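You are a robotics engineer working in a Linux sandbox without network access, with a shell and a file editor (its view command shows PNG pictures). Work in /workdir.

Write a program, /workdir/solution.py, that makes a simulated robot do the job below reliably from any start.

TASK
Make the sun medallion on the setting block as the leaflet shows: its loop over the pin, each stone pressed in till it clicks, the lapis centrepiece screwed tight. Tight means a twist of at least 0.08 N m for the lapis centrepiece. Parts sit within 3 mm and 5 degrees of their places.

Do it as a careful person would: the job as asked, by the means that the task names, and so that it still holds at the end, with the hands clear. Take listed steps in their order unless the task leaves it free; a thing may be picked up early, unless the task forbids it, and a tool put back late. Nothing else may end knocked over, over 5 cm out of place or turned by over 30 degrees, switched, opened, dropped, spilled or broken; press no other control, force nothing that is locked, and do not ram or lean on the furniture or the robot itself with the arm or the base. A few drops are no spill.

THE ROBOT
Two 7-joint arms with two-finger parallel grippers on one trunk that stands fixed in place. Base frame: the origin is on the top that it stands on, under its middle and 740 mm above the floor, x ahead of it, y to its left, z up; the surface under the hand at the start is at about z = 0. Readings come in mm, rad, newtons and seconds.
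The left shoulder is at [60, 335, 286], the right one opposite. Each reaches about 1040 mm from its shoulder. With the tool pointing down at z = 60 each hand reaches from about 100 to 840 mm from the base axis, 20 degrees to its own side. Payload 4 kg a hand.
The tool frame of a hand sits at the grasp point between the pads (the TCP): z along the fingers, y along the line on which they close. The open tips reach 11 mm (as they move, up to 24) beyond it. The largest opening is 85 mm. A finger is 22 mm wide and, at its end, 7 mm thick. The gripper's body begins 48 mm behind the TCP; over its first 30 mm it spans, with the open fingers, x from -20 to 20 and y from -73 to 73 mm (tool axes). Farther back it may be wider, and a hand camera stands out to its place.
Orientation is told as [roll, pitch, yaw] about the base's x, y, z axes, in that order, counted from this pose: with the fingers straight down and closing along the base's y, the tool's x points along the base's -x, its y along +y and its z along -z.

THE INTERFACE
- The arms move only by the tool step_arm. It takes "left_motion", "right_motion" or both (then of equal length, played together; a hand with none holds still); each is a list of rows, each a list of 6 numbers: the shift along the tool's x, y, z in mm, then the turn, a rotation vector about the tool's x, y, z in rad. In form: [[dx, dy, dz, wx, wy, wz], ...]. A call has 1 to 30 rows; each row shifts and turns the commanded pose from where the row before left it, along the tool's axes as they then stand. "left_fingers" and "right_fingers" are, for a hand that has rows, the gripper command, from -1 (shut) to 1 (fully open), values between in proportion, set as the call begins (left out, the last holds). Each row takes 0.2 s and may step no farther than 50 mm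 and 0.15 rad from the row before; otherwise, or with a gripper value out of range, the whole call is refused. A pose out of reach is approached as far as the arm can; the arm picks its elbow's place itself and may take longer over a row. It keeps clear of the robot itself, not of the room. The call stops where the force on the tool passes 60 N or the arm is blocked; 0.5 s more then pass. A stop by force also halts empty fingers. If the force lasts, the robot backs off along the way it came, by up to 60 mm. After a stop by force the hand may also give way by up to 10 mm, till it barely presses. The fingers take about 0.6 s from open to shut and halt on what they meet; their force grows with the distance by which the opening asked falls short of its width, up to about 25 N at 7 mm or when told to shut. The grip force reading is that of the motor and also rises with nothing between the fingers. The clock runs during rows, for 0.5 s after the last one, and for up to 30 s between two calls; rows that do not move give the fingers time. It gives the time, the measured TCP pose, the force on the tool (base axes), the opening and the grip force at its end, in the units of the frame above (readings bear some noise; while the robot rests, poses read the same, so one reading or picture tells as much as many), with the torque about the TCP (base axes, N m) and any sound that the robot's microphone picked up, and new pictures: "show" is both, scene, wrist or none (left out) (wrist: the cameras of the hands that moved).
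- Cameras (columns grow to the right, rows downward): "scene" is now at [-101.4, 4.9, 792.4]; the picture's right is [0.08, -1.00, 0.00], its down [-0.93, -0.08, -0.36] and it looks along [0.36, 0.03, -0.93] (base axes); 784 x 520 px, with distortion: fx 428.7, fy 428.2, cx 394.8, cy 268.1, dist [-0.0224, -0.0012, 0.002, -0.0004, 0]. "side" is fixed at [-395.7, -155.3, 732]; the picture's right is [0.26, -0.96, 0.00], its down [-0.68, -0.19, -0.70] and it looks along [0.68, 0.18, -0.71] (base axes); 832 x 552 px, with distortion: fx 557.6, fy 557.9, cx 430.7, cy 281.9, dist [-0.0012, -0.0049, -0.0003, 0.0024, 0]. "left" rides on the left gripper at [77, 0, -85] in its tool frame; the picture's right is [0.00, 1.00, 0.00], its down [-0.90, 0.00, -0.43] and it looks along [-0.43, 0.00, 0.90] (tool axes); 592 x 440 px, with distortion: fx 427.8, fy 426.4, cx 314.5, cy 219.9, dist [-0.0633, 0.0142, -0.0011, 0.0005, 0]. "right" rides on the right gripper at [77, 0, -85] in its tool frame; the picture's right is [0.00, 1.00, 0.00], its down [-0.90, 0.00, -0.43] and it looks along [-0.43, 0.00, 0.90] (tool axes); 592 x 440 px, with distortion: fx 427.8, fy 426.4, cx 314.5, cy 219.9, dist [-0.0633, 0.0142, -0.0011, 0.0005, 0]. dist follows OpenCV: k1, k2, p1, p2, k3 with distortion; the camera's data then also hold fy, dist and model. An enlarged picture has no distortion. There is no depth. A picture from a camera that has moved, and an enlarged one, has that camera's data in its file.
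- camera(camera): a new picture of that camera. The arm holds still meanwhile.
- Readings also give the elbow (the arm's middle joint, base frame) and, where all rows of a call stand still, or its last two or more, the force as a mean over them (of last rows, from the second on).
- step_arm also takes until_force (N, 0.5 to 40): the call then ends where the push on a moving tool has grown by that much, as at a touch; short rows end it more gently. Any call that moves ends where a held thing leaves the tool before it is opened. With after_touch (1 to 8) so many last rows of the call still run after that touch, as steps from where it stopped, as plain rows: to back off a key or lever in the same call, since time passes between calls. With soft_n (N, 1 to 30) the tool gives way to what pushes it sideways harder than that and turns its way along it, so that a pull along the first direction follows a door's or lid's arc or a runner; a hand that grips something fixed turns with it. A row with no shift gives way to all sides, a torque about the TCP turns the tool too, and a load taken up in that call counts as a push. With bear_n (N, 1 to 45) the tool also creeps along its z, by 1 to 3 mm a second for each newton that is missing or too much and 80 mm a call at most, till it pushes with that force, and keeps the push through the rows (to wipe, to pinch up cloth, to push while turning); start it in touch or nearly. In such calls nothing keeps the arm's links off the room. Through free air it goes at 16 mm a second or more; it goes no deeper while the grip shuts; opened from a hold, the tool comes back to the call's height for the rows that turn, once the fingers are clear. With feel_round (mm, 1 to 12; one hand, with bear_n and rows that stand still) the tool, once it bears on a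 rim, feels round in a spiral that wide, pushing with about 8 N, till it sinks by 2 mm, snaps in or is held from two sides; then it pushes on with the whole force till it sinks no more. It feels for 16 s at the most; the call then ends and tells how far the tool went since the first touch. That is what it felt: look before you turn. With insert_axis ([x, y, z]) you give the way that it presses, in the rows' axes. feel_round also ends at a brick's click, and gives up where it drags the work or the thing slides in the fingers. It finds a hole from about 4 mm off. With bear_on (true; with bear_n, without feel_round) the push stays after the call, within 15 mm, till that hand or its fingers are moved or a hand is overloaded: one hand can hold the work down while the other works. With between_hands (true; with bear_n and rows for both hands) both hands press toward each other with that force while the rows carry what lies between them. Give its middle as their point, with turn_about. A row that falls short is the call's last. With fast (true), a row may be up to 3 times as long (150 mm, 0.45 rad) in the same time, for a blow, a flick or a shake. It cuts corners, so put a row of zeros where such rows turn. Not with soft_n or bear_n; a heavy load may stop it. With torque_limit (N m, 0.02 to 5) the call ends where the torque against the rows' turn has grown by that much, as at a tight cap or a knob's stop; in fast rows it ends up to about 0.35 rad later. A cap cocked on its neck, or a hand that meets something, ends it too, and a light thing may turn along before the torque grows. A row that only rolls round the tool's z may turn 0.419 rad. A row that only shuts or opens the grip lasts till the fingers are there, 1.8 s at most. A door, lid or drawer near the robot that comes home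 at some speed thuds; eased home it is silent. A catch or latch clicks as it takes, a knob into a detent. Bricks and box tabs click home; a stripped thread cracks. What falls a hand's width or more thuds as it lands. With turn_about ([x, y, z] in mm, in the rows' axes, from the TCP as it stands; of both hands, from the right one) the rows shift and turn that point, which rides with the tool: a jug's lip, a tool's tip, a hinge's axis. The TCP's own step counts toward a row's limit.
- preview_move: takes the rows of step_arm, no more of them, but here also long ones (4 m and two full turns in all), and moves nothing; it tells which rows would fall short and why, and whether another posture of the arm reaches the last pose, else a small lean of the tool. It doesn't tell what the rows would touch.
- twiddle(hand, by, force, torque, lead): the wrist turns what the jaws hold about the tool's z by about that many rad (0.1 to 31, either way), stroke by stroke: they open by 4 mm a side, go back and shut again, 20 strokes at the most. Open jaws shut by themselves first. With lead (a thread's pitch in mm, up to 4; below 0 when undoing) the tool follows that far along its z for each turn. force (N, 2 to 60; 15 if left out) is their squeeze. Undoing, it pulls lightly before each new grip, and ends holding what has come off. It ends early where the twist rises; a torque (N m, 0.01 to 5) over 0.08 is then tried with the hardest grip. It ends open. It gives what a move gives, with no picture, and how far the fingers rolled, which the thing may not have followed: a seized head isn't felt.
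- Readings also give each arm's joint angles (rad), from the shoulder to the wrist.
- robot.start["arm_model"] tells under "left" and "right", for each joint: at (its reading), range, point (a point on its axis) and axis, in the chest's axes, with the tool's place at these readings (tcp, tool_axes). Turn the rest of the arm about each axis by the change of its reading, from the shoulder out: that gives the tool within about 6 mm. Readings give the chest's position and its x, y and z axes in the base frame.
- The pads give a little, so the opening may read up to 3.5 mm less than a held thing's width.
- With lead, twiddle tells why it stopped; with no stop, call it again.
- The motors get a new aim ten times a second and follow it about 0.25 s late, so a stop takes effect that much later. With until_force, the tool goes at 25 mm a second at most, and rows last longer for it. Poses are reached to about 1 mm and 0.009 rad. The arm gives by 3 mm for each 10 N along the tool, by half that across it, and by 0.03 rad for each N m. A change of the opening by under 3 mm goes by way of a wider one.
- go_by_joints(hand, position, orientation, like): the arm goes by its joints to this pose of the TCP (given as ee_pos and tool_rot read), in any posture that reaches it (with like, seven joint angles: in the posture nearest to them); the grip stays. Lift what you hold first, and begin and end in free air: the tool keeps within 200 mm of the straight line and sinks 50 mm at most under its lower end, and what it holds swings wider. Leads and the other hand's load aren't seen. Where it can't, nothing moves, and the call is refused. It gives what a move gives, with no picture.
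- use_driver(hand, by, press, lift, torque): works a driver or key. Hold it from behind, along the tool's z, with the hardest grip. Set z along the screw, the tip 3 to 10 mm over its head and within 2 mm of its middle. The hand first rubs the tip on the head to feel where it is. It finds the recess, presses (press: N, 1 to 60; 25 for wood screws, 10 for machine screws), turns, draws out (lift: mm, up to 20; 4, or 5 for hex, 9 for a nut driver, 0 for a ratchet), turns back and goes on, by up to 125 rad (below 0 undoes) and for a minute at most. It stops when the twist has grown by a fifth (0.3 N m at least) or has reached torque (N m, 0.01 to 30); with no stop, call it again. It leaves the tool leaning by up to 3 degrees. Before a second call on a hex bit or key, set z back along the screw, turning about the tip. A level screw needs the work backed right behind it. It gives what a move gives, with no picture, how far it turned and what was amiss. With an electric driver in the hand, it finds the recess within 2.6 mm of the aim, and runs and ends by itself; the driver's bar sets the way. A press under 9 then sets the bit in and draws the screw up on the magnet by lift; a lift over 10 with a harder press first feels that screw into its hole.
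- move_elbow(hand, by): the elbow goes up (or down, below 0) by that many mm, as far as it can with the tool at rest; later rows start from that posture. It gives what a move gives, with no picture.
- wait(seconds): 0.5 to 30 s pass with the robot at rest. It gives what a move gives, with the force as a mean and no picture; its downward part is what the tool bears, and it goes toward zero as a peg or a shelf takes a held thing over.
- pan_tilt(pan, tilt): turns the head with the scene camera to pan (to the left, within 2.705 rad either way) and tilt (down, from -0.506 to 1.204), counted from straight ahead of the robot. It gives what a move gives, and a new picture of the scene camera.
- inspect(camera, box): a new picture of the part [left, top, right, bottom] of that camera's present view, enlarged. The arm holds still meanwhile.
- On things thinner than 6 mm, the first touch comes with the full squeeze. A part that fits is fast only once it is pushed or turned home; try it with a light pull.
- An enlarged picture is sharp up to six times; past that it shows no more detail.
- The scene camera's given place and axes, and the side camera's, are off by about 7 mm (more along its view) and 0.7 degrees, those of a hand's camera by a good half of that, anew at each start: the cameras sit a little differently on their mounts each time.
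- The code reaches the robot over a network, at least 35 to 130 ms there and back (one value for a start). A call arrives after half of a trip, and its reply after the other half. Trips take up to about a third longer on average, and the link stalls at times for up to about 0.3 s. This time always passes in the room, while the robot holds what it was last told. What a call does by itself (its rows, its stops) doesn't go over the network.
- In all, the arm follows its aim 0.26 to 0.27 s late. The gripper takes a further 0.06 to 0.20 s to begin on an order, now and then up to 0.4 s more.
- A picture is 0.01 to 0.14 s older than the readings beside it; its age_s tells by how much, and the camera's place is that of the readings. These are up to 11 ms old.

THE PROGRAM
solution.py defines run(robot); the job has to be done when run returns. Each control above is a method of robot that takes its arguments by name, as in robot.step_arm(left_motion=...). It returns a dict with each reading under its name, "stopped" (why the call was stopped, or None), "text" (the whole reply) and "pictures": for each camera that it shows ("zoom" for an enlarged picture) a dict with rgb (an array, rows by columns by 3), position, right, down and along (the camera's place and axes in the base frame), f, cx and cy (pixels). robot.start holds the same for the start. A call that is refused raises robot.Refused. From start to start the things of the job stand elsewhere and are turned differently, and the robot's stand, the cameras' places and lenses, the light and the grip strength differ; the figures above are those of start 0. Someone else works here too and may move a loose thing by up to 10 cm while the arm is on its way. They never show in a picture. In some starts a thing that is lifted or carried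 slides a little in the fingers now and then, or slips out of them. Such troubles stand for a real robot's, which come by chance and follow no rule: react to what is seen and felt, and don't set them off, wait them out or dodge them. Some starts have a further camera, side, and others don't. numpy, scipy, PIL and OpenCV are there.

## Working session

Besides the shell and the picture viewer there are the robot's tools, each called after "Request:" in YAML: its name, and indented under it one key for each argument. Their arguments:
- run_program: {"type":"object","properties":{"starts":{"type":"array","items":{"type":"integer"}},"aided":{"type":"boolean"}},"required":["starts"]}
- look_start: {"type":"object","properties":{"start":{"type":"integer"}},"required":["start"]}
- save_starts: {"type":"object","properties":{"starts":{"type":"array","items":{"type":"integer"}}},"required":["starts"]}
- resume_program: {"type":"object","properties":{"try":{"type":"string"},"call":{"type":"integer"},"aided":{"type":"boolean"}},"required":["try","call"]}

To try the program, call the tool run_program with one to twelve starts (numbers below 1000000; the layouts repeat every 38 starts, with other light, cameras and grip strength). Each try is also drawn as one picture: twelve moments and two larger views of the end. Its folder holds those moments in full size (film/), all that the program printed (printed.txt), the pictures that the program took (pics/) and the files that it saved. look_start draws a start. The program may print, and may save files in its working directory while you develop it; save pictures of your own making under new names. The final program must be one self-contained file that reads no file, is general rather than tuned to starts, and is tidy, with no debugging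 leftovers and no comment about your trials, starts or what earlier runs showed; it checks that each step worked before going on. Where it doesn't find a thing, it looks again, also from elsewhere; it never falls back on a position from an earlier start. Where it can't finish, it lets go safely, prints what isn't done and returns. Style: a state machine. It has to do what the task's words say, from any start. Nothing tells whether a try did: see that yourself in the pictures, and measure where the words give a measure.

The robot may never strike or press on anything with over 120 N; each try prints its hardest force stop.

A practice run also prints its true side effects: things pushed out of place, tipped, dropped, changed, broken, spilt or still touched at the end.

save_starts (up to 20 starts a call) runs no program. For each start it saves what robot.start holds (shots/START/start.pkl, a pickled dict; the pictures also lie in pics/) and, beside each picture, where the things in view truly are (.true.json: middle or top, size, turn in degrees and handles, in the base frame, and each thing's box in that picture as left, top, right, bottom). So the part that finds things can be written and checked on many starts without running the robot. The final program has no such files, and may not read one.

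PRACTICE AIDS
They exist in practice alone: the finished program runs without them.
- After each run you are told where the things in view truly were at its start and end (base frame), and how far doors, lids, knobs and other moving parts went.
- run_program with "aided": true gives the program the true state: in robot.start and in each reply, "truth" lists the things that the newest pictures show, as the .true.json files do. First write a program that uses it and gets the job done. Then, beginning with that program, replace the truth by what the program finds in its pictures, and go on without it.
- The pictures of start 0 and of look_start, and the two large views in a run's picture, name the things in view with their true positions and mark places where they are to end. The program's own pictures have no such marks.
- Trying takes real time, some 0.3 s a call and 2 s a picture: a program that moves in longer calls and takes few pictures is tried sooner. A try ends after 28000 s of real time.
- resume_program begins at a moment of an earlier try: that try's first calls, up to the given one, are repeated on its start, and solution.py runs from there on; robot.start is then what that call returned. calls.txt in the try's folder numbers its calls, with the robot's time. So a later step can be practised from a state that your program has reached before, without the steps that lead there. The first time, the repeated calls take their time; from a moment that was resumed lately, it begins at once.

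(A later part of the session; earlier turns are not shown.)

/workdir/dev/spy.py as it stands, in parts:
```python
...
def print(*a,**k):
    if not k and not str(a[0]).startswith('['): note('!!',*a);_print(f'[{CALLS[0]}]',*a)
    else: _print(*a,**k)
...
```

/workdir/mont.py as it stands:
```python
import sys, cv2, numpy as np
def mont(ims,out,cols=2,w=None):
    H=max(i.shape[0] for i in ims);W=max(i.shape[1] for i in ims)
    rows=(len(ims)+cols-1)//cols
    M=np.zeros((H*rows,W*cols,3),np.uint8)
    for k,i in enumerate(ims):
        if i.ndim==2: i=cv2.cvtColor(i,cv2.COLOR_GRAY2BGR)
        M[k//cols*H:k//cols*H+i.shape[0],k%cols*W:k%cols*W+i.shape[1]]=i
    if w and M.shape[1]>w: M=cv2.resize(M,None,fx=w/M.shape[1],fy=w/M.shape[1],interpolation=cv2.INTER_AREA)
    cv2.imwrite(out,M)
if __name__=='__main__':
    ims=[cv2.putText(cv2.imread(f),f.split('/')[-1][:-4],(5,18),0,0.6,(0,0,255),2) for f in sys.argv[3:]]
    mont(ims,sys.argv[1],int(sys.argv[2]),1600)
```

View /workdir/runs/050_start176/film.png

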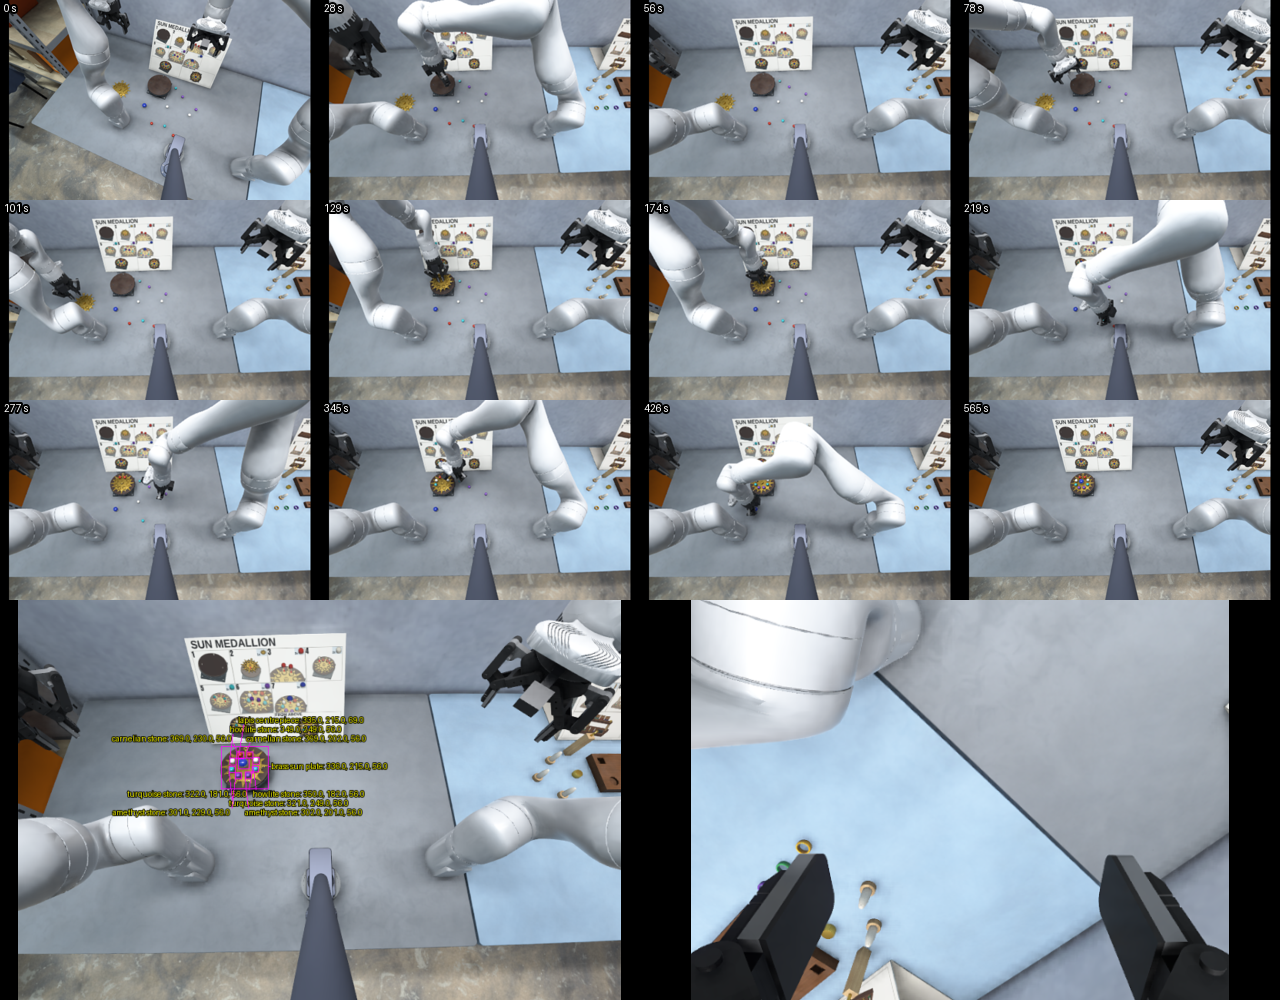

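```bash
cd /workdir && ls runs/050_start176 runs/050_start176/pics | head -40; sed -n 30,75p runs/050_start176/calls.txt | tr '\n' ';'; echo; ls runs/050_start187/pics | head -40 | tr '\n' ' '
```

```text
runs/050_start176:
calls.txt
film
film.png
pics
printed.txt
solution.py

runs/050_start176/pics:
000_left.json
000_left.png
000_right.json
000_right.png
000_scene.json
000_scene.png
000_side.json
000_side.png
003_scene.json
003_scene.png
007_scene.json
007_scene.png
011_right.json
011_right.png
015_right.json
015_right.png
020_right.json
020_right.png
024_right.json
024_right.png
030_left.json
030_left.png
034_left.json
034_left.png
038_left.json
038_left.png
042_left.json
042_left.png
045_scene.json
045_scene.png
046_zoom.json
30 77.8 s go_by_joints;31 78.6 s step_arm;32 78.8 s camera;33 84.2 s go_by_joints;34 85.3 s pan_tilt;35 87.7 s inspect;36 89.0 s inspect;37 90.3 s inspect;38 91.3 s inspect;39 94.8 s step_arm;40 101.2 s go_by_joints;41 101.3 s camera;42 103.6 s step_arm;43 103.7 s camera;44 107.0 s step_arm;45 109.3 s step_arm;46 110.7 s step_arm;47 112.4 s step_arm;48 115.2 s go_by_joints;49 116.0 s step_arm;50 116.1 s camera;51 118.0 s step_arm;52 120.2 s step_arm;53 120.3 s camera;54 122.1 s step_arm;55 122.2 s camera;56 123.4 s step_arm;57 125.5 s step_arm;58 125.6 s camera;59 127.5 s step_arm;60 127.6 s camera;61 129.2 s step_arm;62 130.9 s step_arm;63 131.0 s camera;64 132.9 s step_arm;65 133.1 s camera;66 134.6 s step_arm;67 136.4 s step_arm;68 136.5 s camera;69 138.3 s step_arm;70 140.3 s step_arm;71 141.3 s step_arm;72 144.8 s go_by_joints;73 146.3 s step_arm;74 148.8 s step_arm;75 150.8 s step_arm;
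000_left.json 000_left.png 000_right.json 000_right.png 000_scene.json 000_scene.png 000_side.json 000_side.png 003_scene.json 003_scene.png 007_scene.json 007_scene.png 011_right.json 011_right.png 015_right.json 015_right.png 019_right.json 019_right.png 023_right.json 023_right.png 028_left.json 028_left.png 032_left.json 032_left.png 036_left.json 036_left.png 040_left.json 040_left.png 047_right.json 047_right.png 050_right.json 050_right.png 059_right.json 059_right.png 062_right.json 062_right.png 066_right.json 066_right.png 068_right.json 068_right.png 
```

```bash
cd /workdir && ls runs/050_start176/pics/*.png | xargs -n1 basename | sed -n 18,40p | tr '\n' ' '; echo; ls runs/050_start187/pics/*.png | xargs -n1 basename | sed -n 14,36p | tr '\n' ' '; echo; sed -n 48,100p runs/050_start187/calls.txt | tr '\n' ';'; python3 - <<'E'
import glob,cv2,os
from mont import mont
fs=sorted(glob.glob('/workdir/runs/050_start176/pics/*_left.png'))[5:17]
mont([cv2.putText(cv2.imread(f),os.path.basename(f),(5,18),0,0.6,(0,0,255),2) for f in fs],'v/a.png',4,1800)
E
```

```text
048_zoom.png 050_zoom.png 054_left.png 056_left.png 065_left.png 068_left.png 071_left.png 074_left.png 076_left.png 080_left.png 082_left.png 086_left.png 098_left.png 100_left.png 108_left.png 112_left.png 115_left.png 120_right.png 122_zoom.png 132_right.png 139_right.png 141_zoom.png 152_right.png 
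040_left.png 047_right.png 050_right.png 059_right.png 062_right.png 066_right.png 068_right.png 071_zoom.png 076_right.png 078_zoom.png 091_right.png 093_zoom.png 100_right.png 110_right.png 112_zoom.png 130_right.png 132_zoom.png 140_right.png 149_left.png 151_zoom.png 158_left.png 165_left.png 168_zoom.png 
48 110.9 s camera;49 113.0 s step_arm;50 114.8 s step_arm;51 114.9 s camera;52 117.6 s go_by_joints;53 117.7 s camera;54 119.9 s step_arm;55 120.0 s inspect;56 124.0 s step_arm;57 126.4 s step_arm;58 128.8 s go_by_joints;59 128.9 s camera;60 131.7 s step_arm;61 131.7 s inspect;62 135.3 s step_arm;63 137.6 s step_arm;64 139.3 s step_arm;65 141.8 s go_by_joints;66 143.3 s step_arm;67 145.6 s step_arm;68 147.6 s step_arm;69 149.2 s step_arm;70 151.1 s go_by_joints;71 151.2 s camera;72 153.2 s step_arm;73 153.3 s inspect;74 157.0 s step_arm;75 159.2 s step_arm;76 160.9 s step_arm;77 162.8 s go_by_joints;78 164.4 s step_arm;79 164.5 s camera;80 166.8 s step_arm;81 168.8 s step_arm;82 170.0 s step_arm;83 174.6 s go_by_joints;84 176.2 s go_by_joints;85 178.2 s go_by_joints;86 180.5 s go_by_joints;87 180.6 s camera;88 182.8 s step_arm;89 182.8 s inspect;90 186.7 s step_arm;91 188.9 s step_arm;92 190.7 s step_arm;93 195.9 s go_by_joints;94 197.1 s go_by_joints;95 198.4 s go_by_joints;96 200.1 s go_by_joints;97 204.4 s go_by_joints;98 207.3 s go_by_joints;99 208.7 s step_arm;100 211.0 s step_arm;
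```

View /workdir/v/a.png

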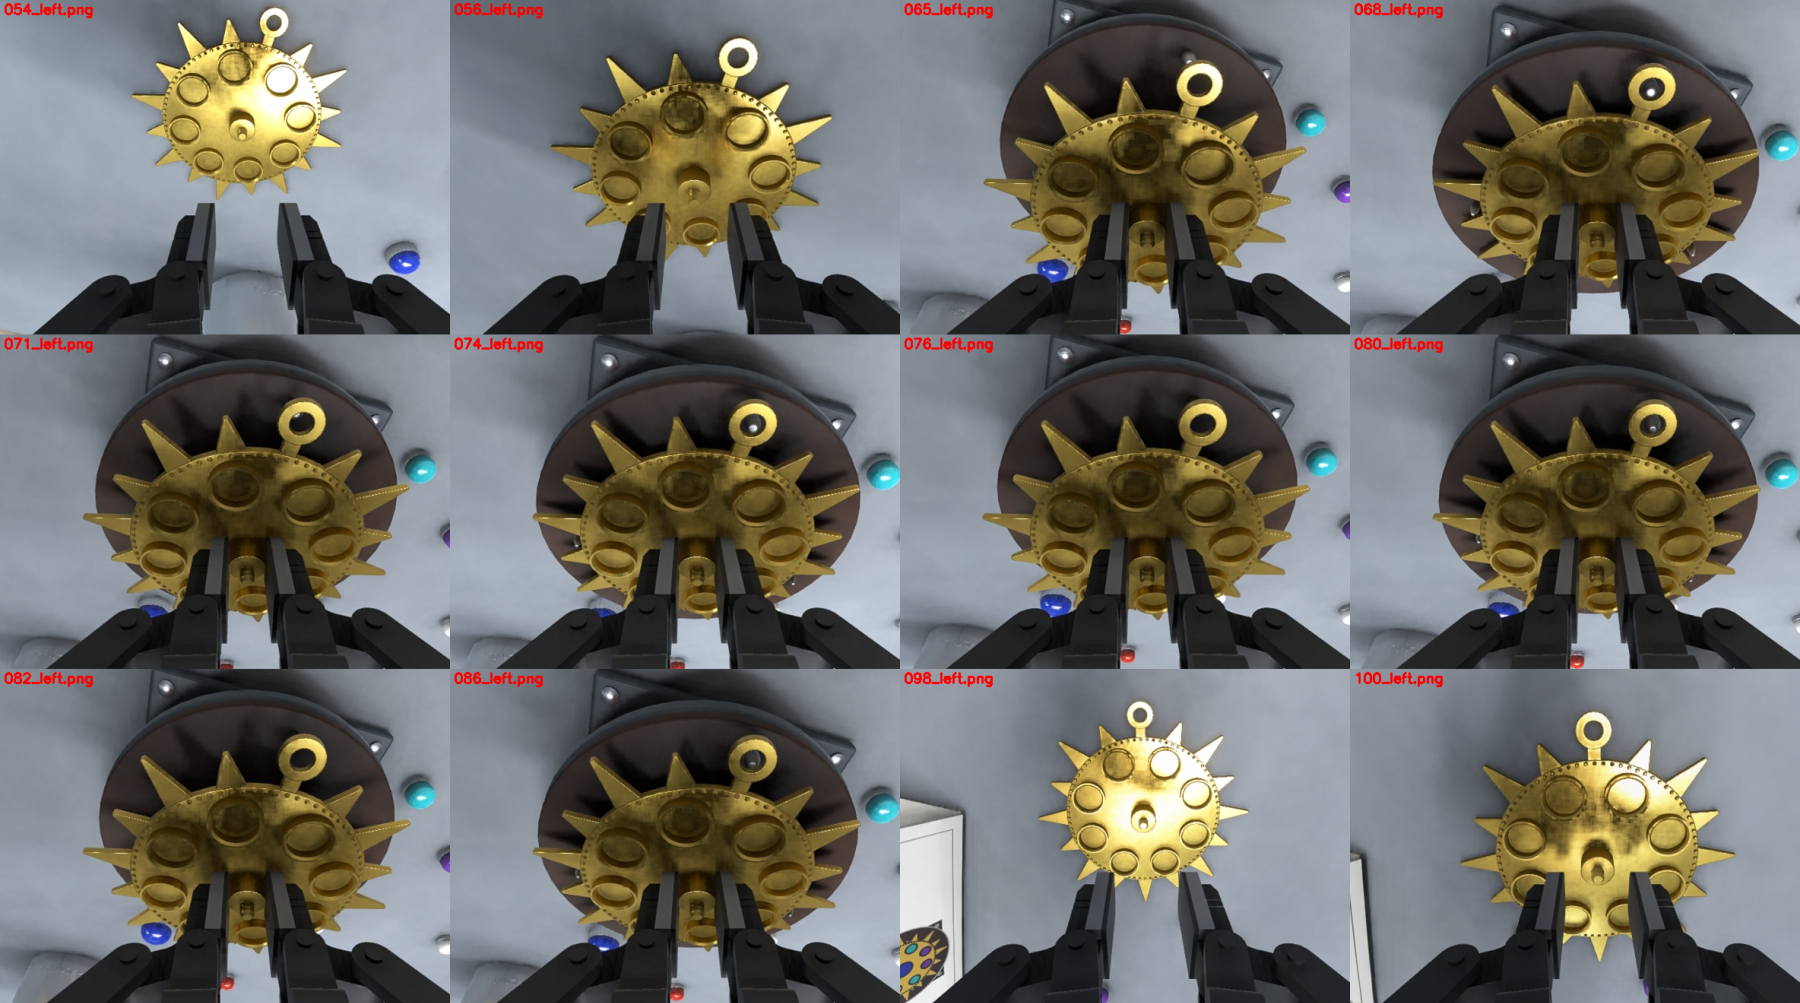

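```bash
cd /workdir && python3 - <<'E'
import numpy as np
# true end places as reported: plate x,y,turn; 2 carnelian, 2 howlite, 2 turquoise, 2 amethyst, lapis
R={180:(435,-35,-89,469,-48,469,-20,449,-68,449,-1,421,-69,421,-1,401,-21,401,-49,435,-35),
181:(283,21,-134,298,-12,317,8,270,-13,317,36,250,7,297,55,249,35,269,55,283,21),
182:(436,65,-90,469,79,469,51,449,99,450,31,422,31,421,98,402,51,402,79,436,65),
183:(436,65,-90,469,80,469,52,450,32,449,99,422,32,421,99,402,79,402,51,435,65),
184:(385,-84,-90,419,-98,419,-70,399,-118,399,-51,371,-118,371,-51,352,-99,351,-71,385,-84),
185:(435,-35,-91,468,-49,468,-21,449,-1,448,-68,420,-68,421,-1,400,-48,401,-20,434,-35),
186:(285,166,-90,319,180,319,152,299,199,299,132,271,199,271,132,251,151,251,179,285,166),
187:(213,-49,-135,227,-83,246,-63,199,-83,246,-35,226,-15,179,-63,198,-15,179,-35,212,-49),
188:(435,-35,-89,468,-20,469,-48,448,-1,449,-68,421,-1,421,-69,401,-49,401,-21,435,-35),
189:(336,165,-90,369,180,369,152,349,199,350,132,322,132,321,199,302,179,302,151,335,165)}
for s,r in R.items():
    c=complex(*r[:2]);nom=45*round(r[2]/45);P=[complex(*r[i:i+2]) for i in range(3,21,2)]
    e=[]
    for k,a in enumerate((22.5,67.5,112.5,157.5)):
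        S=[c+36.4*np.exp(1j*np.radians(nom+90+x)) for x in(a,-a)];p=P[2*k:2*k+2]
        e.append(min(max(abs(p[0]-S[0]),abs(p[1]-S[1])),max(abs(p[0]-S[1]),abs(p[1]-S[0]))))
    print(s,'worst stone %.1f mm, lapis %.1f mm, plate turn %d deg'%(max(e),abs(P[8]-c),r[2]-nom))
import glob,cv2,os
from mont import mont
fs=[f'runs/050_start187/pics/{n}.png' for n in('068_right','071_zoom','076_right','078_zoom','091_right','093_zoom')]
mont([cv2.putText(cv2.imread(f),os.path.basename(f),(5,18),0,0.6,(0,0,255),2) for f in fs],'v/a.png',3,1400)
E
md5sum solution.py runs/049_start164/solution.py runs/051_start189/solution.py; cat runs/049_*/printed.txt runs/05[01]_*/printed.txt | sed 's/left hand\|right hand\|left arm\|right arm/ARM/g' | sort | uniq -c | sort -rn; grep -l "left the" runs/049_*/printed.txt runs/05[01]_*/printed.txt | wc -l
```

```text
180 worst stone 1.1 mm, lapis 0.0 mm, plate turn 1 deg
181 worst stone 1.2 mm, lapis 0.0 mm, plate turn 1 deg
182 worst stone 1.2 mm, lapis 0.0 mm, plate turn 0 deg
183 worst stone 1.2 mm, lapis 1.0 mm, plate turn 0 deg
184 worst stone 1.2 mm, lapis 0.0 mm, plate turn 0 deg
185 worst stone 1.7 mm, lapis 1.0 mm, plate turn -1 deg
186 worst stone 1.1 mm, lapis 0.0 mm, plate turn 0 deg
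187 worst stone 1.1 mm, lapis 1.0 mm, plate turn 0 deg
188 worst stone 1.2 mm, lapis 0.0 mm, plate turn 1 deg
189 worst stone 1.2 mm, lapis 1.0 mm, plate turn 0 deg
97e26e5e5bb885c624d3b93a96d7b05f  solution.py
97e26e5e5bb885c624d3b93a96d7b05f  runs/049_start164/solution.py
97e26e5e5bb885c624d3b93a96d7b05f  runs/051_start189/solution.py
     26 The medallion is finished.
      6 Setback: the ARM was stopped: stopped (ARM): the held thing left the tool; the commanded pose is now the measured one
      3 Setback: the ARM didn't get there: it fell short
      2 Setback: the turquoise isn't where it was
      2 Setback: the carnelian left the fingers
      2 Setback: the ARM didn't get there: stopped in row 6 (ARM): the held thing left the tool; the commanded pose is now the measured one
      2 Setback: the ARM can't go there: it found no way there; nothing moved
      1 Setback: the turquoise left the fingers
      1 Setback: the plate isn't where it was
      1 Setback: the plate doesn't go down over the pins
      1 Setback: the howlite isn't where it was
      1 Setback: the fingers didn't get down to the carnelian
      1 Setback: the amethyst left the fingers
      1 Setback: no hand can look from several sides
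7
```

View /workdir/v/a.png

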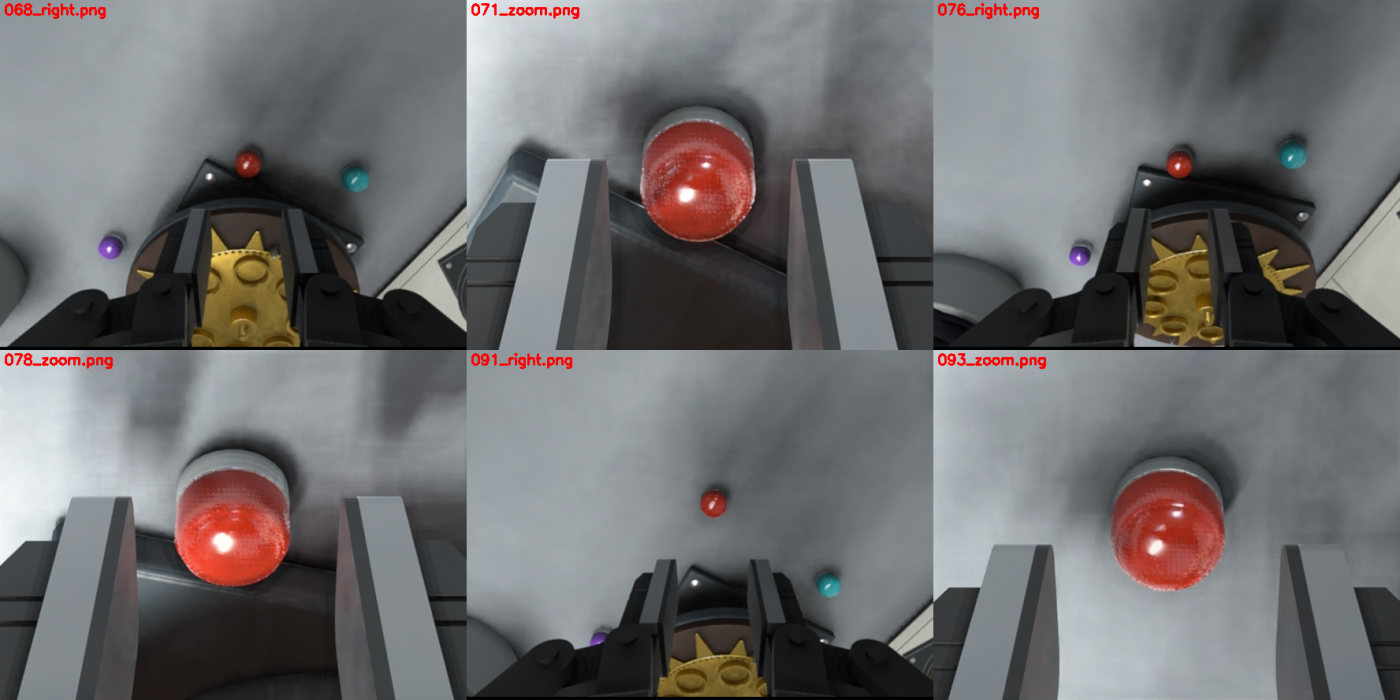

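```bash
cd /workdir && md5sum solution.py && python3 -m py_compile solution.py && wc -l solution.py && grep -nE "open\(|pickle|truth|np\.load|imread|imwrite" solution.py | head
```

```text
97e26e5e5bb885c624d3b93a96d7b05f  solution.py
2357 solution.py
```

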